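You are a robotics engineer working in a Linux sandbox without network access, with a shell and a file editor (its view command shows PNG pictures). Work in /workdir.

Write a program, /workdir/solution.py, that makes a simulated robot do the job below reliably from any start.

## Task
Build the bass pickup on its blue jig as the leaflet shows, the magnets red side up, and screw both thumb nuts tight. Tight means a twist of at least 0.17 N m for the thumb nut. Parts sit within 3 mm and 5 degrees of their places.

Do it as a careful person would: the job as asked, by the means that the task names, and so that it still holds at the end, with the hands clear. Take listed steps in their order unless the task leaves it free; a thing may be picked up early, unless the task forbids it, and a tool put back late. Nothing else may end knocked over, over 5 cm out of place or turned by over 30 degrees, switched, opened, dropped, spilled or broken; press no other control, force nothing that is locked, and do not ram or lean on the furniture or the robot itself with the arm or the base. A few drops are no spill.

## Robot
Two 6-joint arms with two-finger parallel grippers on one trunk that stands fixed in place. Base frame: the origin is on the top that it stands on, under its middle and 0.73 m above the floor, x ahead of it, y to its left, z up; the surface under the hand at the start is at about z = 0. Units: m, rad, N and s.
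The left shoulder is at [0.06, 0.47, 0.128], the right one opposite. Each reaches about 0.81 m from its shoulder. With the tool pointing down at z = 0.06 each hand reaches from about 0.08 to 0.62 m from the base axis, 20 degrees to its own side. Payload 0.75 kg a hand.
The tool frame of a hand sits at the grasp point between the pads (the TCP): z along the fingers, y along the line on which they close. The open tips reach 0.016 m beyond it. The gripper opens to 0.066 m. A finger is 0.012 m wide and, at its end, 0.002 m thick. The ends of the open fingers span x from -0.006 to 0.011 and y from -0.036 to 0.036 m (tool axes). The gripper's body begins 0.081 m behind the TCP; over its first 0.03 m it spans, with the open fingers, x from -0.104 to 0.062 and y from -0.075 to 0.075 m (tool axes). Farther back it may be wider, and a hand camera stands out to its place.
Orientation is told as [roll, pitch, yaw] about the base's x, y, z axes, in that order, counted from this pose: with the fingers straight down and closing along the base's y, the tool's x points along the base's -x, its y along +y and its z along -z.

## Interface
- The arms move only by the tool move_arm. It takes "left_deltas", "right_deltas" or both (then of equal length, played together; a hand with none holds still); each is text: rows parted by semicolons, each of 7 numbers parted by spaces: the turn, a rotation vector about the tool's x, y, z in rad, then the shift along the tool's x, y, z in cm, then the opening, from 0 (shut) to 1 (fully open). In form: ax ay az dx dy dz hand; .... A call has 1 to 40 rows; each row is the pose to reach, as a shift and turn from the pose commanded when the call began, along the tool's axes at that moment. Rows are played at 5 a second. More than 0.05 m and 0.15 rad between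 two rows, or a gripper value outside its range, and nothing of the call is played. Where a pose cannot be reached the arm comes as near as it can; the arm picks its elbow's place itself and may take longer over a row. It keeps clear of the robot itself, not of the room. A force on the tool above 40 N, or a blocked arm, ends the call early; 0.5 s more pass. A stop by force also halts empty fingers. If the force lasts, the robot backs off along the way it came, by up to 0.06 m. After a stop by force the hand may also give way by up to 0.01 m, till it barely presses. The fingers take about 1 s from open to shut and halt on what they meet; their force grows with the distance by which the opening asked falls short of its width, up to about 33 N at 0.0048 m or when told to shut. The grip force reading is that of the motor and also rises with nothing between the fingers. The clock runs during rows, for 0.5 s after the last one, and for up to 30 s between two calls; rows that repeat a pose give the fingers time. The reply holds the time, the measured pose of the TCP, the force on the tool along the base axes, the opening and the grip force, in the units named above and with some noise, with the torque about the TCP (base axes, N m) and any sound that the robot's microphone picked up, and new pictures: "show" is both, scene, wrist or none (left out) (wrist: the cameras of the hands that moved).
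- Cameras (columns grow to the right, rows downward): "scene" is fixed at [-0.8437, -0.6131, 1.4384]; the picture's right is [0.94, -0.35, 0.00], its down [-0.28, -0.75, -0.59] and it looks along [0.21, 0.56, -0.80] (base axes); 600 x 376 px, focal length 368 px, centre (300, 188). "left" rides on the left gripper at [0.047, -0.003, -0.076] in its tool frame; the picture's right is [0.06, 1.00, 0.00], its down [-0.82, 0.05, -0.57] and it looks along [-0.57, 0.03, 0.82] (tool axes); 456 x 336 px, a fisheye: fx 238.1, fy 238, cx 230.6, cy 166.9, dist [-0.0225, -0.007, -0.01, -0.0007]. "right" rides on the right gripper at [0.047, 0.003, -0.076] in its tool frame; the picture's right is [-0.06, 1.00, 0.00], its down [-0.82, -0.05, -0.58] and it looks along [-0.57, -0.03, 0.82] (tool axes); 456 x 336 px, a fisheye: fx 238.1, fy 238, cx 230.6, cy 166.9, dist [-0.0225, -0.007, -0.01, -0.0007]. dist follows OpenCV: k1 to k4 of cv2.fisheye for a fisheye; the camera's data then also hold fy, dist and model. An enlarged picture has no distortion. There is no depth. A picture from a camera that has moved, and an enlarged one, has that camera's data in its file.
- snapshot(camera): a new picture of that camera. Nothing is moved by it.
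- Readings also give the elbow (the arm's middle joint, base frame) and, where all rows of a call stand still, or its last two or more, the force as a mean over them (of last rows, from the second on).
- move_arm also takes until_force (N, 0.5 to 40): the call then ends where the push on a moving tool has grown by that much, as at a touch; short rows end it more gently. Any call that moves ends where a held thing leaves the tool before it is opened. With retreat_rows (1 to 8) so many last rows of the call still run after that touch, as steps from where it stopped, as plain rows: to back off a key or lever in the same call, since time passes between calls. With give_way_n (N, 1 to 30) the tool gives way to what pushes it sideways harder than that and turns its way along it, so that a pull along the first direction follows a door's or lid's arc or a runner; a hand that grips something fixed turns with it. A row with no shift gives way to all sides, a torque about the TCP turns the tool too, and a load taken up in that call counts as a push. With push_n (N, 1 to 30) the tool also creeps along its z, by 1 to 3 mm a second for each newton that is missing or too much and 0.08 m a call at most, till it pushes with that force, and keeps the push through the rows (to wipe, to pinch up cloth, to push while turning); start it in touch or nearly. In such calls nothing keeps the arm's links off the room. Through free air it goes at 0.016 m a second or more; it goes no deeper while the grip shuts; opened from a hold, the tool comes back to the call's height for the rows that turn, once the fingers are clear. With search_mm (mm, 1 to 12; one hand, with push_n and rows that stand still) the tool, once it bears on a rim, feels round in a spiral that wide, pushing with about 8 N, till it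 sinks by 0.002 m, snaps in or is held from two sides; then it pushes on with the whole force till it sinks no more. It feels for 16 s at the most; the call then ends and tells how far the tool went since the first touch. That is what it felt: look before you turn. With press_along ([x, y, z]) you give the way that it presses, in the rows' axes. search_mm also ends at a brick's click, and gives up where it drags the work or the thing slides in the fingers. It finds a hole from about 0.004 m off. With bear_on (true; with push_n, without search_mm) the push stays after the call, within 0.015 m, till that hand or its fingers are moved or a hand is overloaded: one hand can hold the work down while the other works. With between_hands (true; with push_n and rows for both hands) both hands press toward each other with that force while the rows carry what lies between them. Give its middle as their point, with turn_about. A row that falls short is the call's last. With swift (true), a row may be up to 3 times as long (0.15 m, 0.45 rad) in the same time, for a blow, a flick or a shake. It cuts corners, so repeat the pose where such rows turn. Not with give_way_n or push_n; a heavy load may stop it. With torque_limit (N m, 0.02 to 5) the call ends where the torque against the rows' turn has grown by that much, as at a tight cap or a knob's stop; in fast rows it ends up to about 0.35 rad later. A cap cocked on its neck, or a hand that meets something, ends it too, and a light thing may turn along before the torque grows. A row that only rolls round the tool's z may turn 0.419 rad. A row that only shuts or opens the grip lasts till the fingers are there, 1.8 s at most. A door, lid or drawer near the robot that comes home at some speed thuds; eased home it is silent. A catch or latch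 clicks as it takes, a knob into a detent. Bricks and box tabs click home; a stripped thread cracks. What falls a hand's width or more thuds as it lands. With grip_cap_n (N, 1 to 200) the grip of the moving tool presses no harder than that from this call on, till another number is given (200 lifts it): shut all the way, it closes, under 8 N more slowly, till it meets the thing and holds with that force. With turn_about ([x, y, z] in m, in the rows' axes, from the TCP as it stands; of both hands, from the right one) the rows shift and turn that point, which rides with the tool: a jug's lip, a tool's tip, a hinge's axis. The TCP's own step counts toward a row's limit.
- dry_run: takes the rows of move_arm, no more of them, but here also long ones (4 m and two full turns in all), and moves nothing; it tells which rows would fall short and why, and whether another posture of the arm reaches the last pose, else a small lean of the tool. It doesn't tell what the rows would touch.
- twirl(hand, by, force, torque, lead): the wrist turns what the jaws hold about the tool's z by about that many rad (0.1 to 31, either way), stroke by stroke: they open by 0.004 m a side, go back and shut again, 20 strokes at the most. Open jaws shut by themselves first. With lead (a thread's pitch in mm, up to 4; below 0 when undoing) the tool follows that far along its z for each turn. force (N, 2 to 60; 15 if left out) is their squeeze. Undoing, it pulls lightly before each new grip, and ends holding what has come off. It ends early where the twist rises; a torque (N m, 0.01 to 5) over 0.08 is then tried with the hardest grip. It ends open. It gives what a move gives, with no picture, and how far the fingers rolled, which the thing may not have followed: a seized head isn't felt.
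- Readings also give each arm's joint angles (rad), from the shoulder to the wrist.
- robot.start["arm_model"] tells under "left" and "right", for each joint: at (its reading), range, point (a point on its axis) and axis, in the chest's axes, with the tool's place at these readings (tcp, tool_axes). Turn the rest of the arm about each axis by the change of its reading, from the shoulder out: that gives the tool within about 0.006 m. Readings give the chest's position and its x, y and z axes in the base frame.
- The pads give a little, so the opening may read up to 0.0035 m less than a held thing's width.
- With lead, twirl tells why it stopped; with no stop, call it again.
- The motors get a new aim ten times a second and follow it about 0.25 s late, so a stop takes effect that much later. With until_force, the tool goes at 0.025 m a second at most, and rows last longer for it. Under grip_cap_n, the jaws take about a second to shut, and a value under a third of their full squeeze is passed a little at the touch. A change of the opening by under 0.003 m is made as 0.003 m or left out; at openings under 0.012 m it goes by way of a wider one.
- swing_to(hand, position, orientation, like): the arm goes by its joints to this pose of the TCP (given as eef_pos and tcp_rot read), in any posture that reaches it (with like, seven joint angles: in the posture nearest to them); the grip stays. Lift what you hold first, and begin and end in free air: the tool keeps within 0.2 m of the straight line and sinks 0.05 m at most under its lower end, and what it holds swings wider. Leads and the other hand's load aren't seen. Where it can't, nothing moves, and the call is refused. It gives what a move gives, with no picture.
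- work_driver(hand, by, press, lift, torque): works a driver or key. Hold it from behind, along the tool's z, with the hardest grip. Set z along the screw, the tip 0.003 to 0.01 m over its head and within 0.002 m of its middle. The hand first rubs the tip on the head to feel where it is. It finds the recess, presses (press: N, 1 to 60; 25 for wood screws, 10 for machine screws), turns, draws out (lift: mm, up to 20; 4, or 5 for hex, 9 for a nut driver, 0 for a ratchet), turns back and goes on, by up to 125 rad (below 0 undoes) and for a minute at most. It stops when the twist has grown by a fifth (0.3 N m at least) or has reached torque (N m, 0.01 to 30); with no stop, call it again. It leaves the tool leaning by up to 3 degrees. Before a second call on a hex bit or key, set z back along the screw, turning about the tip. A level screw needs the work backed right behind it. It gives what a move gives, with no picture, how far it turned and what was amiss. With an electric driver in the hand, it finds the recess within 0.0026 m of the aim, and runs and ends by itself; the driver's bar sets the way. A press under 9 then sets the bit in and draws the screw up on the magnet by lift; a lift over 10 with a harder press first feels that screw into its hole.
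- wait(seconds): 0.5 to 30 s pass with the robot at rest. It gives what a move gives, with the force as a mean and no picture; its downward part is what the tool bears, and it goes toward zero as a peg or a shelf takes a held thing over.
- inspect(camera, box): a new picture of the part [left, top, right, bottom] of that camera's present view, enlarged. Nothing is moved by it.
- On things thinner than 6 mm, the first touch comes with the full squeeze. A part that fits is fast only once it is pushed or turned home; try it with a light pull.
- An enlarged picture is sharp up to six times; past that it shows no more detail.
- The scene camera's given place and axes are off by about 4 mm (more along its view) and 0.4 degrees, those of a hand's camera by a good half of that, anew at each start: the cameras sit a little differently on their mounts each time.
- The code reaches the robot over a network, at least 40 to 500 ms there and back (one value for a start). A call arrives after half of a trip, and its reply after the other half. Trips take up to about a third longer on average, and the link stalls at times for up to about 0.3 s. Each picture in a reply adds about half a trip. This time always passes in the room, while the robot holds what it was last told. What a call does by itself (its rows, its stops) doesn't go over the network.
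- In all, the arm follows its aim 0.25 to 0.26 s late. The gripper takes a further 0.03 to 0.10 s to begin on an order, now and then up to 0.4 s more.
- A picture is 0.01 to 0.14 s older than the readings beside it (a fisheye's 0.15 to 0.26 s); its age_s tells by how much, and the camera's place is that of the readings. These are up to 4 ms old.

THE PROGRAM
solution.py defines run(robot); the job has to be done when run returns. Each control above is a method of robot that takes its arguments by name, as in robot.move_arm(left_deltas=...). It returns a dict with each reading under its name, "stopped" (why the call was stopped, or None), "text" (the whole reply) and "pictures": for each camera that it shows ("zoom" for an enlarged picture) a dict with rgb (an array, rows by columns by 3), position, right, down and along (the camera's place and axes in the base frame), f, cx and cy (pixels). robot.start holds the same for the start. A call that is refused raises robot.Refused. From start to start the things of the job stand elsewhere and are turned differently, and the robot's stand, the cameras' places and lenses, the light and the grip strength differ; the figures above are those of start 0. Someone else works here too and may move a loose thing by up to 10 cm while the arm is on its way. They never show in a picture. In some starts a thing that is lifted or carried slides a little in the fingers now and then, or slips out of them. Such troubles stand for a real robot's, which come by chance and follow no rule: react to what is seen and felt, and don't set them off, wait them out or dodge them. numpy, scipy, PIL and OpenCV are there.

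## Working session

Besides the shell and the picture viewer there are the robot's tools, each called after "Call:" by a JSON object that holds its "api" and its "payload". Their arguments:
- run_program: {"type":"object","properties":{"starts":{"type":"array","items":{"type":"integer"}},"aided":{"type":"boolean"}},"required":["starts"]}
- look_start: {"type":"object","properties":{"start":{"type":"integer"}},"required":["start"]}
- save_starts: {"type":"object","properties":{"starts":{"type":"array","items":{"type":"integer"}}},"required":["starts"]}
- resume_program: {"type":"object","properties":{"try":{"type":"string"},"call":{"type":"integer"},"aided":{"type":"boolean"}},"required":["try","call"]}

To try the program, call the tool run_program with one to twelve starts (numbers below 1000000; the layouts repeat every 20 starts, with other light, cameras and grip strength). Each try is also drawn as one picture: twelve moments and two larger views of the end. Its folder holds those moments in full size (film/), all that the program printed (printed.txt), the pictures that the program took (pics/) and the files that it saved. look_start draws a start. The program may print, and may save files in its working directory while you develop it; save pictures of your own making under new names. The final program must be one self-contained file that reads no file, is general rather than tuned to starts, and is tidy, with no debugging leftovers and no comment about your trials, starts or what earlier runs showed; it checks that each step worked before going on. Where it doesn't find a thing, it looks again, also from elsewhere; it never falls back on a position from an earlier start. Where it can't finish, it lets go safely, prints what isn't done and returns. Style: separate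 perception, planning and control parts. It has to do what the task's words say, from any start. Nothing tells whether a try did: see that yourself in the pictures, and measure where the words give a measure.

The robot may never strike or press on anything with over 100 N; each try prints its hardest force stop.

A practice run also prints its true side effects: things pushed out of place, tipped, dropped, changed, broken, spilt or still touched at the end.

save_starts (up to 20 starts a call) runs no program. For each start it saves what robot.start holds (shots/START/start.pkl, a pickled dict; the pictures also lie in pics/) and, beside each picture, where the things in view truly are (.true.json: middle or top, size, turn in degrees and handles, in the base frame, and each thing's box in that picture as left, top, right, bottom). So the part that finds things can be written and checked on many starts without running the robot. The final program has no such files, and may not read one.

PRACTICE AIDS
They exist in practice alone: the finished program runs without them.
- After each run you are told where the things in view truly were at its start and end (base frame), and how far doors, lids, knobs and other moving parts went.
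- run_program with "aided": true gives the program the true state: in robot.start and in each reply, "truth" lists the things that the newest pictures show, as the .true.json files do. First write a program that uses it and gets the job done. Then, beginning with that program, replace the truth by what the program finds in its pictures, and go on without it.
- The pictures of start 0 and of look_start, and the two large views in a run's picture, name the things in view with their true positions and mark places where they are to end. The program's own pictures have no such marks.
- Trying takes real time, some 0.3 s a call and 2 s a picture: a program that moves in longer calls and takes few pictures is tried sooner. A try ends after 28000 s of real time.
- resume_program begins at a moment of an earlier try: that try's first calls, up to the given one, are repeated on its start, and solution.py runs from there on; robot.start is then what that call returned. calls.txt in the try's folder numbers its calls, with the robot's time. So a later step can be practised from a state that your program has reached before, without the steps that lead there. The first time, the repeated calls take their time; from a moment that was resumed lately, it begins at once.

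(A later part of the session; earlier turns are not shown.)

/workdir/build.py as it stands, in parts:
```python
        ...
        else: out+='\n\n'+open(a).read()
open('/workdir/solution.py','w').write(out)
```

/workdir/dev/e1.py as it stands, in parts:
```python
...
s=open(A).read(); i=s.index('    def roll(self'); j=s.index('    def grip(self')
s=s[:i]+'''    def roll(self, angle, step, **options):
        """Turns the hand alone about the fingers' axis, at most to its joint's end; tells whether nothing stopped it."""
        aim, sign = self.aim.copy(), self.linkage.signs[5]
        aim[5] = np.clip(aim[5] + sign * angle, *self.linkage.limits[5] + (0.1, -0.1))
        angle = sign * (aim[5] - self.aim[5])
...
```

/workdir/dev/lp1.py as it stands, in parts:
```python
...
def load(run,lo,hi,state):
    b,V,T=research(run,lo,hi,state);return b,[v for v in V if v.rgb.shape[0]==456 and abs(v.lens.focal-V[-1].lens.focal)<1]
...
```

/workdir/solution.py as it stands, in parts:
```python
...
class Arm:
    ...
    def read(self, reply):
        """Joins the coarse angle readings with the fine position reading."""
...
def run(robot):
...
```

```bash
cd /workdir/dev; cat > replay.py <<'EOF'
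import sys,pickle,importlib.util,time,builtins,dis,types
spec=importlib.util.spec_from_file_location('fin','/workdir/solution.py'); m=importlib.util.module_from_spec(spec); sys.modules['fin']=m; spec.loader.exec_module(m)
def walk(c):
    for i in dis.get_instructions(c):
        if i.opname=='LOAD_GLOBAL' and not hasattr(m,i.argval) and not hasattr(builtins,i.argval): print('UNDEFINED',i.argval,c.co_name)
    for k in c.co_consts:
        if isinstance(k,types.CodeType): walk(k)
walk(compile(open('/workdir/solution.py').read(),'s','exec'))
f=open(f'/workdir/runs/{sys.argv[1]}/log.pkl','rb')
class Done(BaseException): pass
class R:
    class Refused(Exception): pass
    def __init__(s): s.start=pickle.load(f)[2]; s.n=0
    def __getattr__(s,name):
        def call(**kw):
            n,k,r=pickle.load(f); s.n+=1
            if n!=name or repr(k)!=repr(kw): print('differs at',s.n,n,name,str(k)[-150:],str(kw)[-150:]); raise Done
            if s.n%100==0: print(s.n,'same',round(time.process_time()),flush=True)
            return r
        return call
try: m.run(R())
except Done: pass
EOF
(timeout 150 python3 replay.py 026_start66 > /tmp/rp.txt 2>&1 &); cd /workdir; sed -n 941,1440p solution.py
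```

```text
    EXPECTED = np.r_[np.zeros(12), 0.2, 0.25, 0.0]
    SPREAD = np.r_[[0.025] * 5, 0.05, [0.003] * 3, [0.005] * 3, 0.3, 0.3, 0.4]

    def __init__(self, start, side):
        model = start["arm_model"][side]
        chest = pose(np.array(start["chest axes"]).T, start["chest position"])
        self.zero = np.array(model["at"])[self.JOINTS]
        self.limits = np.array(model["range"])[self.JOINTS] + (0.06, -0.06)
        self.limits[[0, 2], 1] = self.MOST_SWING, self.MOST_FOLD
        self.points = carry(chest, np.array(model["point"])[self.JOINTS])
        self.axes = unit(np.array(model["axis"])[self.JOINTS] @ chest[:3, :3].T)
        axes = Rotation.from_matrix(np.array(model["tool_axes"]).T).as_matrix()
        self.tool = chest @ pose(axes, model["tcp"])
        self.shoulder, elbow, wrist = self.points[[1, 2, 4]]
        links = np.diff([self.shoulder, elbow, wrist, self.tool[:3, 3]], axis=0)
        self.upper, self.fore, self.hand = np.linalg.norm(links, axis=1)
        self.signs = np.sign([self.axes[0] @ UP, 1, 1, self.axes[3] @ (wrist - elbow), 1, self.axes[5] @ self.tool[:3, 2]])
        self.origin = self.zero - self.signs * self._angles(self.tool)
        self.mount = inverse(self.tool) @ camera_pose(start["pictures"][side])
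        self.errors = self.EXPECTED.copy()

    def forward(self, q):
        """The tool's pose and the Jacobian at these joint angles."""
        m, points, axes = np.eye(4), np.empty((6, 3)), np.empty((6, 3))
        for j in range(6):
            points[j], axes[j] = carry(m, self.points[j]), m[:3, :3] @ self.axes[j]
            step = turn(self.axes[j] * (q[j] - self.zero[j]))
            step[:3, 3] = self.points[j] - step[:3, :3] @ self.points[j]
            m = m @ step
        m = m @ self.tool
        return m, np.vstack([np.cross(axes, m[:3, 3] - points).T, axes.T])

    def stretch(self, tool):
        """The share of its full length that the arm needs for this pose."""
        return np.linalg.norm(tool[:3, 3] - self.hand * tool[:3, 2] - self.shoulder) / (self.upper + self.fore)

    def _angles(self, tool):
        """The elbow-up solution, as plain angles between the links."""
        x, y, z = tool[:3, 3] - self.hand * tool[:3, 2] - self.shoulder
        azimuth, span = np.arctan2(y, x), np.linalg.norm((x, y, z))
        fold = np.arccos(np.clip((span ** 2 - self.upper ** 2 - self.fore ** 2) / (2 * self.upper * self.fore), -1, 1))
        slant = np.arccos(z / span) - np.arctan2(self.fore * np.sin(fold), self.upper + self.fore * np.cos(fold))
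        out = np.array([np.cos(azimuth), np.sin(azimuth), 0])
        forearm = np.sin(slant + fold) * out + np.cos(slant + fold) * UP
        hinge = unit(np.cross(forearm, tool[:3, 2]))
        return np.array([azimuth, slant, fold, angle_about(forearm, np.cross(UP, out), hinge),
                         angle_about(hinge, forearm, tool[:3, 2]), angle_about(tool[:3, 2], hinge, tool[:3, 1])])

    def joints_for(self, target):
        """The readings at which the tool truly has this pose, or None if it is out of range."""
        if self.stretch(target) > 0.993:
            return None
        q = wrap(self.origin + self.signs * self._angles(target))
        q = q - self.bend(q - self.errors[:6], self.errors)
        inside = (q > self.limits[:, 0]).all() and (q < self.limits[:, 1]).all()
        return q if inside and q[2] > self.origin[2] + 0.15 and q[4] > 0.25 else None

    def droop(self, q):
        """How far the arm's weight pulls each motor off its aim."""
        m, jacobian = self.forward(q)
        hand, wrist = (-jacobian[2] - np.cross(jacobian[3:].T, -back * m[:3, 2])[:, 2] for back in (0.13, 0.2))
        return hand * (0, 0.019, 0.046, 0.1, 0.07, 0) + np.eye(6)[1] * 0.036 * (wrist[1] - wrist[2])

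    def bend(self, q, errors):
        """True joint angles less read ones."""
        return errors[:6] + np.r_[0, errors[12:14], errors[14], errors[14], 0] * self.droop(q)

    def true_tool(self, q, errors=None):
        errors = self.errors if errors is None else errors
        return self.forward(q + self.bend(q, errors))[0]

    def true_mount(self, errors=None):
        errors = self.errors if errors is None else errors
        return nudge(errors[6:12]) @ self.mount

    def true_camera(self, q):
        return self.true_tool(q) @ self.true_mount()


TOPS = {FRAME: BOARD_TOP + REST_HEIGHT + 8 * MM, HOLDER: HOLDER_TOP, JIG: JIG_TOP}


@dataclass
class Record:
    """A shape's pose in the frame of the camera that saw it."""
    view: View
    shape: Shape
    relative: np.ndarray
    weight: np.ndarray

    def miss(self, errors, places):
        """From where it is seen to where it is; the fingers are where the tool is."""
        tool = self.view.linkage.true_tool(self.view.q, errors)
        return difference(tool @ self.view.linkage.true_mount(errors) @ self.relative, places.get(self.shape, tool))


class Calibration:
    """Finds the arms' errors from sightings of the fingers and of level things at rest."""

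    FLOOR = np.diag(np.r_[[0.15 * MM] * 3, [1e-3] * 3] ** 2)

    def __init__(self, linkages):
        self.linkages = linkages
        self.records = []
        self.places = {}

    def add(self, view, sighting):
        weight = np.linalg.inv(np.linalg.cholesky(sighting.covariance / 4 + self.FLOOR))
        self.records.append(Record(view, sighting.shape, view.from_base @ sighting.pose, weight))

    def solve(self):
        """Sets the linkages' errors and refines the places, whose heights are taken as known."""
        size = len(Linkage.SPREAD) * len(self.linkages)

        def unpack(x):
            errors = Linkage.EXPECTED + x[:size].reshape(len(self.linkages), -1) * Linkage.SPREAD
            moves = x[size:].reshape(-1, 4) * (0.1, 0.1, 0.3 * MM, 0.5)
            places = {shape: shift(*move[:2], move[2] + TOPS[shape] - m[2, 3]) @ m @ rot_z(move[3])
                      for (shape, m), move in zip(self.places.items(), moves)}
            return dict(zip(self.linkages, errors)), places

        def misses(x):
            errors, places = unpack(x)
            return np.concatenate([x] + [record.weight @ record.miss(errors[record.view.linkage], places)
                                         for record in self.records])

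        x = least_squares(misses, np.zeros(size + 4 * len(self.places)), x_scale=20, max_nfev=4).x
        errors, self.places = unpack(least_squares(misses, x, loss="cauchy", f_scale=2.5, max_nfev=6).x)
        for linkage in self.linkages:
            linkage.errors = errors[linkage]

    def agreeing(self, first):
        """How many of the records from this one on fit the solution."""
        return sum(np.linalg.norm(record.miss(record.view.linkage.errors, self.places)[:3]) < 3 * MM
                   for record in self.records[first:])


# ======================================================================================
# Planning
# ======================================================================================

STANDOFF = 30 * MM      # how far the hand stays back from a part to look at it
LIFT = 20 * MM          # how far a part rises straight before the arm swings
HOVER = 9 * MM          # how high a part is held over its guide for the first look
LET_GO = 5 * MM         # by how much the fingers open to let go


class Bench:
    """What stands where: the jig, other fixed things, loose parts and parts already built in."""

    def __init__(self):
        self.jig = None
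        self.board = None       # where the jig stood at first: the board and the leaflet are known from there
        self.fixed, self.loose, self.built = [], [], []
        self.free_spots = []

    def stack(self, jig=None, but=()):
        """The jig and the parts on it, but for those in the given seats (None: the jig)."""
        jig = self.jig if jig is None else jig
        return [Thing(JIG, jig) if seat is None else Thing(seat.shape, jig @ seat.offset)
                for seat in [None] + self.built if seat not in but and jig is not None]

    def things(self, but=None):
        return self.stack() + self.fixed + [thing for thing in self.loose if thing is not but]

    def ground(self, points):
        """Height of the board or table under the points; beside the board, other things may lie."""
        along, back, _ = carry(inverse(self.board), points).T
        return np.where(np.abs(along) > 0.40, 0.07, np.where(back > -0.151, BOARD_TOP, 0.0))

    def headroom(self, thing):
        """The gap to the ground, the leaflet's stand behind the jig and the robot's trunk."""
        points = carry(thing.pose, thing.shape.skin)
        if self.board is None:
            return points[:, 2].min() - JIG_TOP
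        along, back, _ = carry(inverse(self.board), points).T
        leaflet = np.maximum(0.85 * (0.19 + 0.63 * (points[:, 2] - BOARD_TOP) - back), np.abs(along) - 0.22)
        return min((points[:, 2] - self.ground(points)).min(), leaflet.min(), points[:, 0].min() - 0.03)

    def elbowroom(self, thing, but=None):
        return min([clearance(thing, other) for other in self.things(but)], default=1.0)

    def room(self, thing, but=None):
        return min(self.headroom(thing), self.elbowroom(thing, but))

    def altitude(self, shape, m):
        corners = carry(m, shape.corners)
        return (corners[:, 2] - self.ground(corners)).min()

    def admits(self, thing, slack=0.0):
        """Whether a thing could be at its pose, given the cameras' error.

        It may stick up from a built part's holes or hang on a stud; a pole piece does not get under what lies on the rests.
        """
        top = thing.shape.highest(thing.pose) - (7 if thing.shape is POLE else 2) * MM
        holed = [seat for seat in self.built
                 if seat.shape is not thing.shape and seat.shape.highest(self.jig @ seat.offset) < top]
        others = [Thing(JIG_BLOCK, self.jig)] + self.stack(but=holed + [None]) + self.fixed + self.loose
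        places = [thing] + [Thing(POLE, raised(thing.pose, REST_HEIGHT))] * (thing.shape is POLE)
        return (self.headroom(Thing(thing.shape, shift(x=-8 * MM) @ thing.pose)) > -7 * MM
                and carry(inverse(self.board), thing.middle)[1] < 0.186
                and all(clearance(place, other) > -2.5 * MM - slack for place in places for other in others))

    def floats(self, thing, but=None):
        """Whether neither the ground, nor a wooden rest, nor a known thing bears the thing up."""
        rest = REST_HEIGHT * (thing.shape in (PLATE, FRAME, MAGNET))
        return self.altitude(thing.shape, thing.pose) > rest + 4 * MM and self.elbowroom(thing, but) > 3 * MM

    def place_jig(self, m):
        """Stands the jig on the board at about this pose, its y axis away from the robot."""
        self.jig = raised(level(m if m[0, 1] > 0 else m @ rot_z(np.pi)), JIG_TOP - m[2, 3])
        self.board = self.jig if self.board is None else self.board

    def grounded(self, shape, m):
        """The pose m, standing on the ground if it is within the cameras' error of it."""
        height = self.altitude(shape, m)
        return raised(m, -height) if -5 * MM < height < 3.5 * MM else m

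    def lift_for(self, part):
        """How far a part has to rise to be free of what it touches."""
        tops = [other.shape.highest(other.pose) for other in self.things(part) if clearance(part, other) < 3 * MM]
        return max([LIFT] + [top + 5 * MM - part.shape.lowest(part.pose) for top in tops])

    def safe_height(self):
        return max([thing.shape.highest(thing.pose) for thing in self.things()], default=0.1) + 15 * MM


@dataclass(eq=False)
class Grasp:
    """The tool's pose in a part's frame, and the part's width between the fingers."""
    tool: np.ndarray
    width: float
    cost: float


def pinches(across, width, point, reach, cost=0.0, offset=FINGERTIP[0], leans=range(0, 360, 9)):
    """Grasps whose fingers reach past a point in a part (all in mm). They close along the part's y axis,
    turned about its x axis by the angle across."""
    closing, down = carry(rot_x(across * DEG), [(0, 1, 0), (0, 0, -1)])
    grasps = []
    for sign, lean in itertools.product((1, -1), leans):
        along = carry(turn(closing * lean * DEG), down)
        axes = np.c_[np.cross(sign * closing, along), sign * closing, along]
        tool = pose(axes, np.array(point) * MM) @ shift(-offset, 0, reach * MM - FINGERTIP[2])
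        grasps.append(Grasp(tool, width * MM, cost))
    return grasps


ASLANT, FROM_BELOW = range(-45, 46, 9), range(153, 208, 9)
TWIRLING_GRASP = pinches(0, 23.6, (0, 0, -4.75), 3.25, offset=0, leans=[0])[0]

# For a plate with an edge on the board or the jig: the fingertips have to bear on that.
SKIMMING_GRASPS = [grasp for x in (0, 22, 42) for grasp in pinches(0, 50, (x, 0, 0), 0.6, 6 + x / 10, leans=[0])]

# Grasps that a part is built in with.
GRASPS = {
    PLATE: [grasp for x in (0, 22, 42) for grasp in pinches(0, 50, (x, 0, 0), 3.5, x / 10, leans=ASLANT)] + SKIMMING_GRASPS,
    FRAME: [grasp for x in (0, 22, 42) for z, reach, cost in ((-4, 2.5, 0), (-3, 1, 1))
            for grasp in pinches(0, 50, (x, 0, z), reach, cost + x / 10, leans=ASLANT)],
    MAGNET: pinches(0, 8, (0, 0, -2), 2.2, leans=ASLANT) + pinches(0, 8, (11, 0, -1.5), 1.5, 2.5, leans=ASLANT),
    COIL: pinches(0, 22, (0, 0, -6), 4, leans=ASLANT) + pinches(0, 22, (0, 0, -0.75), 1.9, 1, leans=(0, -9, 9)),
    POLE: pinches(0, 9.5, (0, 0, -4.5), 3.5, leans=ASLANT) + pinches(0, 9.5, (0, 0, -6), 1.8, 1, leans=range(-54, 55, 6)),
    COVER: [grasp for x in (0, 28) for grasp in pinches(0, 50.8, (x, 0, -6), 5, x / 10, leans=ASLANT)],
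    NUT: [TWIRLING_GRASP],
}

# Further grasps, which only serve to turn a part over or to bring it out into the open.
MAKESHIFTS = {
    MAGNET: (pinches(0, 8, (10, 0, -4), 1.5, 1) + pinches(90, 8, (10, 0, -4), 1.5, 1)
             + [replace(grasp, tool=rot_z(90 * DEG) @ grasp.tool) for grasp in pinches(0, 34, (0, 0, -4), -0.8)]),
    COIL: (pinches(0, 22, (27, 0, -7), 4, 1.5) + pinches(90, 14, (19, 0, -7), 3, 1.5)
           + pinches(0, 22, (0, 0, -7), 4, 1.5, leans=FROM_BELOW)
           + pinches(90, 14, (0, 5, -7), 3, 2, leans=FROM_BELOW) + pinches(90, 14, (0, -5, -7), 3, 2, leans=ASLANT)
           + [grasp for across in (10, -10) for grasp in pinches(across, 23.5, (0, 0, -7), 3, 3, leans=(-9, 0, 9, 171, 180, 189))]
           + [grasp for across in (33, -33, 42, -42) for grasp in pinches(across, 26, (0, 0, -7), 3, 4, leans=ASLANT)]),
    POLE: pinches(0, 9.5, (0, 0, -6), 1.8, 1, leans=[*range(60, 91, 6), *range(-90, -59, 6)]),
    COVER: pinches(0, 50.8, (0, 0, -8), 3, 1) + pinches(0, 50.8, (30, 0, -8), 3, 1.5),
    NUT: pinches(0, 23.6, (0, 0, -4.75), 3.25, 0.3) + pinches(0, 23.6, (0, 0, -6), 0.5, 1.5),
}


@dataclass
class Stance:
    """A part's pose when it is taken or let go, the fingers' opening there, and how far it then sinks."""
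    cost: float
    pose: np.ndarray
    opening: float
    drop: float = 0.0


@dataclass
class Move:
    """A way to carry a part: to a seat, or (without one) to a spot where it can be taken anew."""
    cost: float
    linkage: Linkage
    grasp: Grasp
    pick: Stance
    place: Stance
    seat: Seat = None


def awkwardness(linkage, tools):
    """A cost for leaning the hand and stretching the arm, for each of the tool poses."""
    lean = np.arccos(np.clip(-tools[:, 2, 2], -1, 1))
    wrists = tools[:, :3, 3] - (linkage.hand + LIFT) * tools[:, :3, 2] - linkage.shoulder
    stretch = np.linalg.norm(wrists, axis=1) / (linkage.upper + linkage.fore)
    swing = np.abs(np.arctan2(wrists[:, 1], wrists[:, 0]))
    cost = (lean / 0.5) ** 2 + (tools[:, 2, 1] / 0.4) ** 2 + (np.maximum(stretch - 0.95, 0) / 0.04) ** 2
    return np.where((lean < 64 * DEG) & (stretch < 1) & (swing < linkage.MOST_SWING + 0.08), cost, np.inf)


def turns_needed(shape, m):
    """How many quarter turns between the fingers it takes to bring a part upright."""
    along, _, up = m[2, :3]
    if (abs(up) if shape.two_faced else up) > 0.7:
        return 0
    return 1 if (up > -0.7 if shape.is_round or shape is MAGNET else abs(along) > 0.7) else 2


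def next_lies(shape, m):
    """The attitudes to put a part down in, on its way to upright. Over a low part the hand cannot lean
    through a whole quarter turn; such a part tips the rest of the way."""
    if turns_needed(shape, m) < 2:
        return rolls(18, -18) if shape is MAGNET else rolls(0)
    return {MAGNET: rolls(108, -108), NUT: pitches(108, -108)}.get(shape, pitches(90, -90))


def at_rest(shape, m):
    """The pose that a part tips into when it is stood on the bench and let go."""
    return shape.squared(m, {MAGNET: 30, NUT: 19}.get(shape, 5) * DEG)


class Planner:
    """Chooses the arm, the grasp and the postures for each move."""

    THINKING_TIME = 12.0

    def __init__(self, bench, linkages):
        self.bench, self.linkages = bench, linkages
        self.random = np.random.default_rng(0)
        self.unrest = 0.0       # grows with failures, so that other ways get tried
        self.blocked = []       # poses that the fingers could not get to, for something unknown in their way
        self.deadline = 0.0

    def plan(self, part, seat):
        """The part's move to its seat; failing that, to a spot where it is nearer to upright, or just has more room."""
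        for option in (partial(self._to_seat, part, part.pose, seat),
                       partial(self._to_spot, part, seat, next_lies(part.shape, part.pose)),
                       partial(self._to_spot, part, seat, [pose(part.shape.twins(part.pose)[0, :3, :3])])):
            self.deadline = time.process_time() + self.THINKING_TIME
            move = option()
            if move:
                return move
        return None

    def _cheapest(self, bounds, evaluate, patience):
        """Evaluates options in the order of their least possible cost, till no better one is likely."""
        outcomes = []
        for index in np.argsort(bounds):
            least = min((outcome.cost for outcome in outcomes), default=np.inf)
            if bounds[index] >= least - 0.05 or len(outcomes) == patience or time.process_time() > self.deadline:
                break
            outcomes += filter(None, [evaluate(index, bounds[index])])
        return min(outcomes, key=lambda outcome: outcome.cost, default=None)

    def _to_seat(self, part, m, seat, patience=5):
        goals = seat.shape.twins(self.bench.jig @ seat.offset)
        move = self._best_move(part, m, GRASPS[part.shape], goals, 0.0, partial(self._over_seat, part, seat), patience)
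        return move and replace(move, seat=seat)

    def _to_spot(self, part, seat, lies):
        shape = part.shape
        grasps = GRASPS[shape] + MAKESHIFTS.get(shape, [])
        spots = [spot for spot in self.bench.free_spots
                 if self.bench.elbowroom(Thing(POLE, shift(*spot, 37 * MM)), part) > 18 * MM]

        def stands(places, attitudes):
            return np.array([self._standing(shape, spot, yaw, lie)
                             for spot in places for yaw in np.arange(12) * 30 * DEG for lie in attitudes])

        def has_sequel(m):
            m = self.bench.grounded(shape, at_rest(shape, m))
            if turns_needed(shape, m) == 0:
                return self._to_seat(part, m, seat, 1)
            goals = stands([carry(m, shape.middle)[:2]], next_lies(shape, m))
            return self._best_move(part, m, grasps, goals, 0.0, partial(self._over_spot, part, lambda m: True), 1)

        if not spots:
            return None
        goals = stands(spots, lies)
        costs = 4 * np.linalg.norm(goals[:, :2, 3] - carry(self.bench.jig, (0, -0.08, 0))[:2], axis=1)
        return self._best_move(part, part.pose, grasps, goals, costs, partial(self._over_spot, part, has_sequel), 1)

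    def _standing(self, shape, spot, yaw, lie):
        m = shift(*spot) @ rot_z(yaw) @ lie @ shift(*-shape.middle)
        return raised(m, BOARD_TOP - shape.lowest(m))

    def _best_move(self, part, m, grasps, goals, goal_costs, over_goal, patience):
        starts = part.shape.twins(m)
        ways = [(linkage, grasp, self._stirred(awkwardness(linkage, starts @ grasp.tool)),
                 self._stirred(awkwardness(linkage, goals @ grasp.tool) + goal_costs))
                for linkage in self.linkages for grasp in grasps]

        def evaluate(index, bound):
            linkage, grasp, picks, places = ways[index]
            pick = self._cheapest(picks, lambda k, cost: self._over_part(part, linkage, grasp, starts[k], cost), 2 * patience)
            place = pick and self._cheapest(places, lambda k, cost: over_goal(linkage, grasp, goals[k], cost), patience)
            return place and Move(bound - picks.min() - places.min() + pick.cost + place.cost, linkage, grasp, pick, place)

        bounds = np.array([grasp.cost + picks.min() + places.min() for _, grasp, picks, places in ways])
        return self._cheapest(self._stirred(bounds), evaluate, patience)

    def _stirred(self, costs):
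        return costs + self.random.uniform(0, 0.02 + self.unrest, len(costs))

    def _reaches(self, linkage, tool, rise, part=None):
        """Whether the hand can be at this pose, draw back from it and rise from it, with some play."""
        for m in (tool @ shift(z=-STANDOFF - 5 * MM), raised(tool, rise + 5 * MM), tool):
            q = linkage.joints_for(m)
            if q is None or (np.abs(q - linkage.limits.mean(axis=1)) > np.ptp(linkage.limits, axis=1) / 2 - linkage.PLAY).any():
                return False
        return self.bench.room(Thing(HAND, tool), part) > 8 * MM

    def _finger_room(self, tool, widths, part=None):
        return min(self.bench.elbowroom(Thing(fingers(width), tool), part) for width in widths)

    def _over_part(self, part, linkage, grasp, m, cost):
        tool = m @ grasp.tool
        if self.bench.headroom(Thing(fingers(grasp.width + 8 * MM), tool)) < (-2 if grasp in SKIMMING_GRASPS else 0.2) * MM:
            return None
        cost += 4 * sum(tip_gap(tool, other) < 9 * MM and abs(tool[:3, 1] @ other[:3, 1]) > 0.94 for other in self.blocked)
        if not self._reaches(linkage, tool, LIFT, part):
            return None
        stances = []
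        for margin in (7 * MM, 4.5 * MM, 2.5 * MM):
            opening = grasp.width + 2 * margin
            room = self._finger_room(tool, (grasp.width, opening), part)
            if room > 0.5 * MM:
                stances.append(Stance(cost + (7 * MM - margin) / (5 * MM) + max(0, 4 * MM - room) / (2 * MM), m, opening))
            if room > 4 * MM:
                break
        return min(stances, key=lambda stance: stance.cost, default=None)

    def _over_seat(self, part, seat, linkage, grasp, m, cost):
        tool = m @ grasp.tool
        if not self._reaches(linkage, tool, seat.entry + HOVER, part):
            return None
        drop = 0.0
        while drop <= seat.entry - seat.catch:
            lack = 0.5 * MM - self._finger_room(raised(tool, drop), (grasp.width, grasp.width + LET_GO), part)
            if lack <= 0:
                wide = grasp.width + 2.4 * LET_GO
                roomy = self._finger_room(raised(tool, drop), [wide], part) > 0.4 * MM
                return Stance(cost + 0.5 * drop / seat.entry, m, wide if roomy else grasp.width + LET_GO, drop)
            drop += max(lack, 0.2 * MM)
        return None

    def _over_spot(self, part, has_sequel, linkage, grasp, m, cost):
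        tool, opening = m @ grasp.tool, grasp.width + 2 * LET_GO
        hand, there = Thing(fingers(opening), tool), Thing(part.shape, m)
        fits = (self.bench.headroom(hand) > 0.5 * MM and self.bench.elbowroom(there, part) > 12 * MM
                and self._reaches(linkage, tool, LIFT, part) and self.bench.elbowroom(hand, part) > 5 * MM)
        return Stance(cost, m, opening) if fits and has_sequel(m) else None

    def viewpoint(self, linkage, target, distance, yaw, pitch=0.0, row=130):
        """A posture that shows the target on this row of the picture; the hand leans if it has to."""
        slope = (row - 167) / 238
        axes = rot_z(yaw) @ rot_y(pitch) @ pose(TOOL_DOWN)
        tool = shift(*-carry(axes @ linkage.true_mount(), distance * np.array([0, np.sin(slope), np.cos(slope)]))) @ axes
        inward = unit((linkage.shoulder - target) * (1, 1, 0))
        for lean, way in itertools.product(np.arange(0, 0.7, 0.12), (inward, (1, 0, 0), -inward)):
            m = shift(*target) @ turn(lean * np.cross(UP, way)) @ tool
            q = linkage.joints_for(m)
            if q is not None and min(self.bench.room(Thing(shape, m)) for shape in (HAND, fingers(0.066))) > 12 * MM:
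                return q
        return None

    def route(self, linkage, start, end, load=None):
        """Postures from start to end that keep the hand and its load above everything."""
        bodies = [Thing(HAND, np.eye(4)), Thing(fingers(0.066 if load is None else 0.05), np.eye(4))] + [load] * bool(load)
        height = self.bench.safe_height()

        def lack(q):
            placed = [Thing(body.shape, linkage.true_tool(q) @ body.pose) for body in bodies]
            return max(height - min(thing.shape.lowest(thing.pose) for thing in placed), 10 * MM - self.bench.headroom(placed[0]))

        def lifted(q):
            for _ in range(4):
                missing = min(lack(q), 0.08)
                if missing < 2 * MM:
                    break
                upright = linkage.joints_for(raised(linkage.true_tool(q), missing))
                q = q - np.eye(6)[1] * missing / 0.5 if upright is None else upright
            return q

        if np.abs(end - start).max() < 0.08:
            return [end]
        count = 2 + int(np.abs(end - start).max() / 0.25)
        return [lifted(q) for q in np.linspace(lifted(start), lifted(end), count)] + [end]
```

```bash
cd /workdir; n=$(grep -n "^class Crew" solution.py | cut -d: -f1); e=$(grep -n "^class Fitting" solution.py | cut -d: -f1); sed -n "$((n+34)),${e}p" solution.py; cat /tmp/rp.txt
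```

```text
# ======================================================================================
# Finding things with the hand cameras
# ======================================================================================

class Failure(Exception):
    """The job cannot go on."""


class Scout:
    """Calibrates the arms and keeps the bench's list of things up to date."""

    SURVEY_BOX = (130, 0, 330, 170)
    FINGER_BOX = (150, 100, 310, 240)
    # Views for the calibration: distance, and yaw and pitch of the left hand (the right one mirrors it).
    LANDMARK_VIEWS = ((0.2, 0, 0.3), (0.21, 1.3, 0), (0.26, -0.6, -0.3), (0.18, -1.57, 0), (0.26, -1.57, 0.35), (0.2, -2.9, 0))
    JIG_VIEWS = ((0.22, -2.6, 0), (0.2, -1.57, -0.15), (0.22, -0.6, -0.3))
    FAINT, LIKELY, CLEAR, SURE, PLAIN = 0.33, 0.38, 0.45, 0.55, 0.64    # scores of sightings
    # The scores needed from close by: broad parts also fit in part, a coil one hole off; a nut's rim is knurled.
    NEEDED = {PLATE: 0.73, FRAME: 0.73, COIL: 0.73, COVER: 0.65, NUT: 0.48}
    STAGGERS = (0.05, -0.05, 0.0)   # by how much the stations shift when a survey is repeated

    def __init__(self, crew):
        self.crew, self.bench, self.planner = crew, crew.bench, crew.planner
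        self.letdowns = []
        self.surveys = Counter()

    # ---- calibration ----

    def calibrate(self):
        """Each arm views its fingers, a flat landmark on its side and the jig from several postures."""
        calibration = Calibration(list(self.crew.arms))
        for arm, landmark in zip(self.crew.arms.values(), (FRAME, HOLDER)):
            self._view_landmark(calibration, arm, landmark, self.LANDMARK_VIEWS)
            view = arm.photograph(self.FINGER_BOX)
            calibration.add(view, acquire(view, fingers(view.width), view.tool, 8 * MM))
            self._view_landmark(calibration, arm, JIG, self.JIG_VIEWS)
        self.bench.place_jig(calibration.places[JIG])
        self.bench.fixed = [Thing(HOLDER, calibration.places[HOLDER])]

    def _view_landmark(self, calibration, arm, shape, stances):
        """Adds the views to the calibration; starts over if they do not agree, as when the thing was moved."""
        side = np.sign(arm.linkage.shoulder[1])
        for x, y in ((0.3, 0.0), (0.36, 0.06), (0.26, -0.06), (0.33, 0.12)):
            kept = len(calibration.records)
            known = shape in calibration.places
            if not known:
                m = self._spot(arm, shape, (x, side * (y + (0.06 if shape is JIG else 0.21))))
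                if m is None:
                    continue
                calibration.places[shape] = m
            for distance, yaw, pitch in stances:
                m = calibration.places[shape]
                if self.crew.travel(arm, self.planner.viewpoint(arm.linkage, m[:3, 3], distance, side * yaw, pitch), 0.04):
                    view = arm.look_at(carry(m, shape.corners), 22 * MM)
                    found = self._fit_landmark(view, shape, m)
                    if found.score > 0.3:
                        calibration.add(view, found)
                        calibration.solve()
            if calibration.agreeing(kept) > len(stances) / 2:
                return
            del calibration.records[kept:]
            if not known:
                del calibration.places[shape]
        raise Failure("the %s was not found" % shape.name)

    def _spot(self, arm, shape, place):
        """A landmark's rough pose, from one wide picture around the place; None if it does not show."""
        self.crew.travel(arm, self.planner.viewpoint(arm.linkage, np.r_[place, BOARD_TOP], 0.29, 0, row=85), 0.04)
        view = arm.photograph((100, 0, 360, 190))
        foot = np.r_[place, TOPS[shape] + shape.lowest(np.eye(4))]
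        rough = search([view], shape, foot - (0.12, 0.14, 0), foot + (0.12, 0.14, 0), 4)
        found = max((self._fit_landmark(view, shape, level(s.pose)) for s in rough), key=lambda s: s.score, default=None)
        if found is None or found.score < 0.3:
            return None
        return raised(level(found.pose), TOPS[shape] - found.pose[2, 3])

    def find_jig(self, arm):
        """Finds the jig anew, in case it has been pushed or moved."""
        m = self._spot(arm, JIG, self.bench.jig[:2, 3])
        if m is not None:
            self.bench.place_jig(m)

    @staticmethod
    def _fit_landmark(view, shape, m):
        """Fits a level landmark, trying several distances since the camera's height is not yet known."""
        starts = [shift(*share * (view.eye - m[:3, 3])) @ m for share in (0, -0.05, 0.05)]
        spread = np.r_[[0.02] * 3, [0.02 if shape is JIG else 0.1] * 3]
        return max((acquire(view, shape, start, 35 * MM, 0.14, spread=spread) for start in starts), key=lambda s: s.score)

    # ---- surveys ----

    def _views_of(self, stations, distance):
        """A picture from each station: a point on the board and the yaw to look at it with."""
        views = []
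        for target, yaw in stations:
            target = np.r_[target, BOARD_TOP]
            nearest = self.crew.arm_for(target)
            for arm in sorted(self.crew.arms.values(), key=lambda arm: arm is not nearest):
                if self.crew.travel(arm, self.planner.viewpoint(arm.linkage, target, distance, yaw, row=85), arm.FULL_WIDTH):
                    views.append(arm.photograph(self.SURVEY_BOX))
                    break
        return views

    def survey(self, shapes, stagger=0.0, height=21 * MM):
        """Looks over the whole bench for the parts of these shapes that are not accounted for."""
        x, y = self.bench.board[:2, 3]
        columns = y + stagger + np.array([-0.35, -0.19, -0.03, 0.13, 0.29])
        stations = []
        for side in (columns[columns < 0], columns[columns >= 0][::-1]):
            facing = -np.sign(side[0]) * 3.0
            rows = [(x + dx + stagger / 3, column) for k, column in enumerate(side) for dx in (-0.08, 0.07)[::(-1) ** k]]
            stations += [(target, 0.0) for target in rows] + [(target, facing) for target in rows[::-1]]
        views = self._views_of(stations, 0.29)
        for shape in shapes:
            self._take_stock(shape, views, np.array([0.08, y - 0.47, 0]), np.array([x + 0.2, y + 0.42, height]))
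        if not self.bench.free_spots:
            self.bench.free_spots = free_spots(views, self.bench.board)

    def _views_around(self, place, span, height):
        """Views of a place from all round, and the corners of the box to search in them."""
        side = -np.sign(self.crew.arm_for(place).linkage.shoulder[1])
        views = self._views_of([(place[:2], side * yaw) for yaw in (-1.4, 0, 1.5, 3.0)], 0.15 + 1.2 * span)
        return views, np.r_[place[:2] - span, 0], np.r_[place[:2] + span, height]

    def search_around(self, shape, place, span, height=21 * MM):
        """Looks for a part around a place, and at the parts there that it may have pushed."""
        bench, (views, low, high) = self.bench, self._views_around(place, span, height)
        near = [part for part in bench.loose if np.linalg.norm((part.middle - place)[:2]) < span + part.shape.radius / 2]
        unseen = [part for part in near if not self._follow(part, views) and part.shape is not shape]
        self._take_stock(shape, views, low, high)
        if unseen and self._missing(shape) > 0:     # the part may have taken their place
            bench.loose = [part for part in bench.loose if part not in unseen]
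            self._take_stock(shape, views, low, high)
            ousted = [part for part in unseen if bench.elbowroom(part) < -2.5 * MM]
            bench.loose += [part for part in unseen if part not in ousted]
            for part in ousted:
                self._take_stock(part.shape, views, low, high)

    def _follow(self, part, views):
        """Lists a part anew where the views show it; tells whether they do."""
        self.bench.loose.remove(part)
        box = np.r_[part.middle[:2] - 20 * MM, 0], np.r_[part.middle[:2] + 20 * MM, max(21 * MM, part.shape.lowest(part.pose))]
        again = [found for found in self._sightings(part.shape, part.shape.lies, 4, views, *box) if found.score > self.PLAIN]
        self.bench.loose.append(again[0] if again else part)
        return bool(again)

    def _take_stock(self, shape, views, low, high):
        """Lists the missing parts of a shape that the views show; what is not plain gets a closer look first."""
        for lies in self._kinds_of_lie(shape):
            missing = self._missing(shape)
            if missing <= 0:
                return
            sightings = self._sightings(shape, lies, 60 if shape is POLE else 10 + 6 * missing, views, low, high)
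            for found in itertools.islice(filter(self.bench.admits, sightings), missing + 3):
                if self.trust(found) < self.PLAIN or lies_down(found):
                    found = self._look_closer(found, max(21 * MM, min(high[2], found.middle[2] + 10 * MM)))
                if found:
                    self.bench.loose.append(found)
                if self._missing(shape) <= 0:
                    return

    @staticmethod
    def _kinds_of_lie(shape):
        """A standing pole piece and a lying one look too unlike to be searched for in one go."""
        return [[lie] for lie in shape.lies] if shape is POLE else [shape.lies]

    def _look_closer(self, found, height):
        """A sighting as views from close by bear it out, or None."""
        shape = found.shape
        around = self._views_around(found.middle, max(0.02, 0.6 * shape.radius), height)
        closer = sorted((other for lies in self._kinds_of_lie(shape) for other in self._sightings(shape, lies, 6, *around)),
                        key=self.trust, reverse=True)
        least = 0.6 - 0.05 * self._letdowns_at(found) if shape is POLE else self.CLEAR
        best = next((other for other in closer if other.score > least and self.bench.admits(other)), None)
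        if best is None:
            self.doubt(found)
        return best

    def _sightings(self, shape, lies, count, views, low, high):
        """What may be parts of a shape in the box, the most trusted first."""
        stack = self.bench.stack()
        sunk = 3 * MM * (shape is PLATE)        # so thin a part could else hide its edges in other things' tops
        for view in views:
            view.others = stack + [Thing(thing.shape, raised(thing.pose, -sunk)) for thing in self.bench.fixed + self.bench.loose]
        admits = partial(self.bench.admits, slack=0.07 * shape.radius)
        sightings = search(views, shape, low, high, count, lies, admits, stack if high[2] > JIG_TOP else [])
        sightings = [found for found in sightings if found.score > self.FAINT and self.bench.admits(found)]
        for found in sightings:
            found.score -= self._oddness(views, found)
            flat = shape.squared(right_way_up(views, found).pose, (14 if shape is MAGNET else 8) * DEG)
            found.pose = self.bench.grounded(shape, flat)
        return sorted((found for found in sightings if found.score > self.FAINT), key=self.trust, reverse=True)

    def _oddness(self, views, found, listed_as=None):
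        """What comes off the score of a sighting that floats, may be a wooden rest, or takes the frame for the plate."""
        wooden = found.shape in (POLE, MAGNET) and tint(views, found)[1] > 0.25
        holed = found.shape is PLATE and fit(views, FRAME, found.pose, CLOSE, 0.6 * MM).score > 0.62
        return 0.3 * wooden + 0.6 * holed + 0.15 * self.bench.floats(found, listed_as)

    def _missing(self, shape):
        """How many parts of a shape are neither built in nor surely found."""
        return (sum(seat.shape is shape and seat not in self.bench.built for seat in SEATS)
                - sum(self.trust(part) > self.SURE for part in self._listed(shape)))

    def _listed(self, shape):
        return [part for part in self.bench.loose if part.shape is shape]

    def trust(self, part):
        """A part's score, less what earlier failures at that place take off."""
        return part.score - 0.2 * self._letdowns_at(part)

    def _letdowns_at(self, part):
        return sum(other.shape is part.shape and np.linalg.norm(other.middle - part.middle) < 6 * MM for other in self.letdowns)

    def candidates(self, shape):
        """The loose parts of a shape, after a survey if there is no likely one. Of those that are sure, the tilted
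        and the ones near the trunk come first, as the later seats allow fewer grasps."""
        if all(self.trust(part) < self.LIKELY for part in self._listed(shape)) and self.surveys[shape] < len(self.STAGGERS):
            self.survey([shape], self.STAGGERS[self.surveys[shape]], self.bench.safe_height())
            self.surveys[shape] += 1
        return sorted(self._listed(shape),
                      key=lambda part: (-min(self.trust(part), self.SURE), part.middle[0] + abs(part.pose[2, 2])))

    def doubt(self, part):
        self.letdowns.append(Thing(part.shape, part.pose))

    def look_again(self, part):
        """Strikes a part that is not as listed; one that was surely there is looked for around its place."""
        self.bench.loose.remove(part)
        was_sure = self.trust(part) > self.SURE
        self.doubt(part)
        if was_sure:
            self.search_around(part.shape, part.middle, 0.11, max(21 * MM, part.middle[2]))

    # ---- close looks ----

    def sight_part(self, arm, part, m):
        """A loose part as the hand sees it from close by, or None if it is not there."""
        shape = part.shape
        starts = [m] + [shape.turned(m, tip) for tip in shape.tips]
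        view = arm.look_at(np.vstack([carry(start, shape.corners) for start in starts]), 8 * MM)
        view.others = self.bench.things(but=part)
        swing = 0.0 if shape.is_round and abs(m[2, 2]) > 0.9 else 0.07

        def attempt(start):
            return acquire(view, shape, start, 7 * MM, swing, spread=spread_at(start, 6 * MM, 3 * MM, 0.08, 0.1), blur=3.0)

        found = best_attempt(attempt, shape, m)
        flat = shape.squared(found.pose, (12 if shape is MAGNET else 5) * DEG)
        if flat is not found.pose:
            flat = fit([view], shape, flat, spread_at(flat, 2 * MM, 2 * MM, 0.006, 0.05), 0.6 * MM)
            found = flat if flat.score > found.score - 0.1 else found
        if shape.doubles:
            found = right_way_up([view], found)
        if stands_up(found):
            found.score = max(found.score, (end_face(view, found.pose) or 0.0) - 0.1)
        needed = self.NEEDED.get(shape, self.SURE)
        needed = max(min(needed, self.SURE), needed - 0.05 * self._letdowns_at(part)) + self._oddness([view], found, part)
        near = np.linalg.norm(found.middle - carry(m, shape.middle)) < 30 * MM
        return found if near and found.score > needed and found.count > 20 else None

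    def sight_jig(self, view, seat, jig, screens, span):
        """The jig, judged by the part that guides this seat; it keeps the given pose if that does not show."""
        shape, offset = (JIG, np.eye(4)) if seat.guide is None else (seat.guide.shape, seat.guide.offset)
        view.others = self.bench.stack(jig, but=[seat.guide]) + screens
        spread = spread_at(jig, span, min(span / 2, 2.5 * MM), 0.005, 3 * max(span, 5 * MM))
        found = acquire(view, shape, jig @ offset, span, 12 * (span - 5 * MM) * (span > 5 * MM), spread=spread)
        return Thing(JIG, found.pose @ inverse(offset) if found.score > self.LIKELY else jig, found.score)

    def sight_held(self, view, load, span, screens):
        """The part in the hand, in the tool's frame; it keeps the given pose if it does not show."""
        view.others = screens
        shape, m, axes = load.shape, view.tool @ load.pose, load.pose[:3, :3] ** 2
        pivot = 0.06 if shape.is_round else 30 * span
        spread = np.sqrt(np.r_[np.square([span, 0.5 * MM, span]) @ axes, np.square([0.03, pivot, 0.03]) @ axes])
        attempt = partial(acquire, view, shape, span=span, spread=spread)
        if shape.is_round:      # its tilt shows so faintly that it has to be clearly borne out
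            pads = view.tool @ shift(*FINGERTIP - 3 * MM * UP)
            pivoted = (attempt(pads @ pitch @ inverse(pads) @ m) for pitch in pitches(-46, -36, -26, -16, -8, 8, 16, 26, 36, 46))
            found = clearly_best(attempt(m), pivoted)
        else:
            found = best_attempt(partial(attempt, swing=2 * pivot, axis=view.tool[:3, 1]), shape, m)
        return Thing(load.shape, inverse(view.tool) @ found.pose if found.score > self.LIKELY else load.pose, found.score)

    def sight_fit(self, arm, seat, jig, span):
        """The jig and the held part in one picture, so that the arm's own errors drop out."""
        corners = carry(arm.tool @ arm.load.pose, seat.shape.corners)
        view = arm.look_at(np.vstack([corners, self._surroundings(seat, jig)]), 3 * MM + span)
        load = self.sight_held(view, arm.load, span, self.bench.stack(jig))
        found = self.sight_jig(view, seat, jig, [Thing(seat.shape, view.tool @ load.pose)], span)
        return found, load

    @staticmethod
    def _surroundings(seat, jig):
        """What a picture has to show for the seat's guide to be found in it."""
        if seat.guide is None:
            return carry(jig, JIG.corners[JIG.corners[:, 0] * seat.offset[0, 3] >= 0])
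        return carry(jig @ seat.offset, block(max(25 * MM, seat.shape.radius), 14 * MM, 0, -3 * MM))

    def sight_nut(self, arm, m):
        """The nut on its stud; it keeps the pose that it was last seen at if it does not show."""
        view = arm.look_at(carry(m, NUT.corners), 8 * MM)
        view.others = [thing for thing in self.bench.stack() if thing.shape is not NUT]
        spread = spread_at(m, 2 * MM, 3 * MM, 0.01, 0.015)
        found = max((acquire(view, NUT, raised(m, rise * MM), 3 * MM, spread=spread) for rise in (1, -1.5)), key=Sighting.support)
        return level(found.pose) if found.score > self.LIKELY else m

    # ---- checks of what has been built ----

    def check(self, arm, seats, jig):
        """Checks that the seats hold their parts, from more sides where in doubt. A seat that does not
        counts as empty again, and its part is looked for."""
        seen = {seat: [] for seat in seats}
        for yaw in (None, 0.0, 1.57, -1.57, 0.8):
            if yaw is not None:
                middle = carry(jig, np.mean([seat.offset[:3, 3] for seat in seats], axis=0))
                self.crew.travel(arm, self.planner.viewpoint(arm.linkage, middle, 0.15, yaw), arm.FULL_WIDTH)
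            view = arm.look_at(np.vstack([self._surroundings(seat, jig) for seat in seats]), 6 * MM)
            for seat in seats:
                seen[seat].append(self._sight_seated(view, seat, jig))
            seats = [seat for seat in seats if not self._bear_out(seen[seat], seat)]
            if not seats:
                return
        for seat in seats:
            self.bench.built.remove(seat)
        for seat in seats:
            best = max(seen[seat], key=Sighting.support)
            if best.score > self.SURE and best.pose[2, 3] > 0:
                self.bench.loose.append(replace(best, pose=self.bench.jig @ seat.offset @ best.pose))
            else:
                self.search_around(seat.shape, carry(jig, seat.offset[:3, 3]), 0.07, self.bench.safe_height())

    def _sight_seated(self, view, seat, jig):
        """What shows in a seat or over it, with its pose in the seat's frame."""
        jig = self.sight_jig(view, seat, jig, [], 3 * MM).pose
        m = jig @ seat.offset
        sunk = 2 * MM * (seat.shape is MAGNET)      # the frame must not screen what lies flush in it
        view.others = self.bench.stack(raised(jig, -sunk), but=[seat])
        spread = spread_at(m, 0.6 * MM, 3 * MM, 0.03, 0.015)
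        found = acquire(view, seat.shape, m, 1.5 * MM * (seat.shape.radius > 30 * MM), spread=spread, blur=1.0)
        if found.score < 0.8:
            rises = np.arange(2 * MM, seat.entry + 2 * MM, 2 * MM)
            higher = [fit([view], seat.shape, raised(m, rise), spread, 1.2 * MM) for rise in rises]
            found = max([found] + higher, key=Sighting.support)
        if seat.shape is MAGNET and redness([view], found.pose) <= 0:
            found.score = 0.0
        return replace(found, pose=inverse(m) @ found.pose)

    def _bear_out(self, sightings, seat):
        """Whether one good sighting or two fair ones show a part at home in its seat."""
        scores = [found.score for found in sightings
                  if found.count > 12 and np.hypot(*found.pose[:2, 3]) < 2.5 * MM and tilt(found.pose) < 3 * DEG
                  and abs(found.pose[2, 3]) < min(2.2 * MM, 0.4 * seat.entry)]
        return sum(2 if score > 0.72 else score > 0.6 for score in scores) >= 2


# ======================================================================================
# The job
# ======================================================================================

class Fitting:
```

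```bash
sleep 75; cat /tmp/rp.txt; cd /workdir; cp -r src /tmp/src_0615; cp solution.py /tmp/final_0615.py; grep -n "# dev\|say(\|show(" solution.py | head; sed -n '/^class Screwing/,/^class Builder/p' solution.py
```

```text
differs at 34 move_arm move_arm 063 -2.22906 0.60606; -0.27510 -0.21209 -1.89739 -7.40320 -11.26063 -2.22906 0.60606; -0.26766 -0.20721 -1.88715 -7.44088 -11.04032 -2.08828 0.60606'} 085 -2.22991 0.60606; -0.27512 -0.21208 -1.89739 -7.40337 -11.26085 -2.22991 0.60606; -0.26768 -0.20720 -1.88714 -7.44105 -11.04054 -2.08913 0.60606'}
class Screwing:
    """A thumb nut on its stud, run down in long strokes of the wrist and tightened in short ones."""

    OPENING = 36 * MM
    DEPTH = 8 * MM      # how far the fingers reach down the nut's head
    SNUG, TIGHT, UTMOST = 0.08, 0.18, 0.4   # N m

    def __init__(self, crew, scout, fitting):
        self.crew, self.scout, self.arm = crew, scout, fitting.arm
        self.seat_height = carry(fitting.jig, fitting.seat.offset[:3, 3])[2]
        self.nut = level(fitting.jig @ shift(z=fitting.seat.thread) @ fitting.seat.offset)
        self.arm.load = None
        self.found = self.snug = self.tight = False
        self.posture = None

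    def screw_down(self):
        """Takes the nut as far as it goes; on a second call the hand first comes back to it."""
        if self.posture is not None:
            self.crew.travel(self.arm, self.posture, self.OPENING)
        for _ in range(4):
            if not self.snug and not self._run_down():
                break
            self._tighten()
            if self.snug:
                break
        self.arm.let_go(self.OPENING)
        self.posture = self.arm.q

    def _take_hold(self, roll_back, offset):
        """Lets go, turns the hand back and grips the nut anew, so far off the wrist's axis."""
        arm = self.arm
        (arm.let_go if arm.tool[2, 2] > -np.cos(7 * DEG) else arm.relax)(self.OPENING)
        arm.roll(-roll_back, 0.4)
        for _ in range(3):
            self.nut = self.scout.sight_nut(arm, self.nut)
            target = (shift(*self.nut[:3, 3]) @ rot_z(heading(arm.tool) + np.pi) @ pose(TOOL_DOWN)
                      @ shift(-offset, 0, self.DEPTH - FINGERTIP[2]))
            if gap(arm.tool, target) > 10 * MM:
                arm.straight(raised(target, self.DEPTH + 5 * MM), 7 * MM, free=True)
                arm.straight(target, 5 * MM, free=True)
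                continue
            arm.settle(target, FINGERTIP, 0.9 * MM, 1.1 * MM, 0.2, 4)
            arm.grip(0)
            self.found = arm.holds(TWIRLING_GRASP.width)
            if self.found:
                break
            arm.grip(self.OPENING)
        return self.found

    def _run_down(self):
        """Turns the nut till it bears on the cover; where it binds early, it is turned back first."""
        arm = self.arm
        for _ in range(14):
            if not self._take_hold(2 * np.pi, 0.4 * MM):
                return False
            if not arm.roll(2 * np.pi, 0.35, torque_limit=self.SNUG):
                stopped_by_torque = arm.met_torque()
                arm.ease()
                if stopped_by_torque and self.nut[2, 3] - self.seat_height < 3 * MM:
                    return True
                arm.roll(-np.pi, 0.35)
        return False

    def _twist(self, limit):
        """A short stroke with the nut near the middle of the pads; tells whether the wrist met this torque."""
        arm = self.arm
        if not self._take_hold(1.1, 2.3 * MM):
            return False
        arm.roll(0.9, 0.4, torque_limit=limit)
        met = arm.met_torque()
        arm.ease()
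        return met

    def _tighten(self):
        """Twists the nut and feels whether it is tight, only snug, or still turns freely.

        A stop on torque lets the wrist swing back, so the last strokes run on till the fingers slip.
        """
        self._twist(self.UTMOST)
        met = any(self._twist(self.TIGHT) for _ in range(3))
        self.snug = met or self._twist(self.SNUG)
        self.tight = met or (self.tight and self.snug)
        if self.snug:
            for _ in range(1 if self.tight else 3):
                self._twist(self.UTMOST)


class Builder:
```

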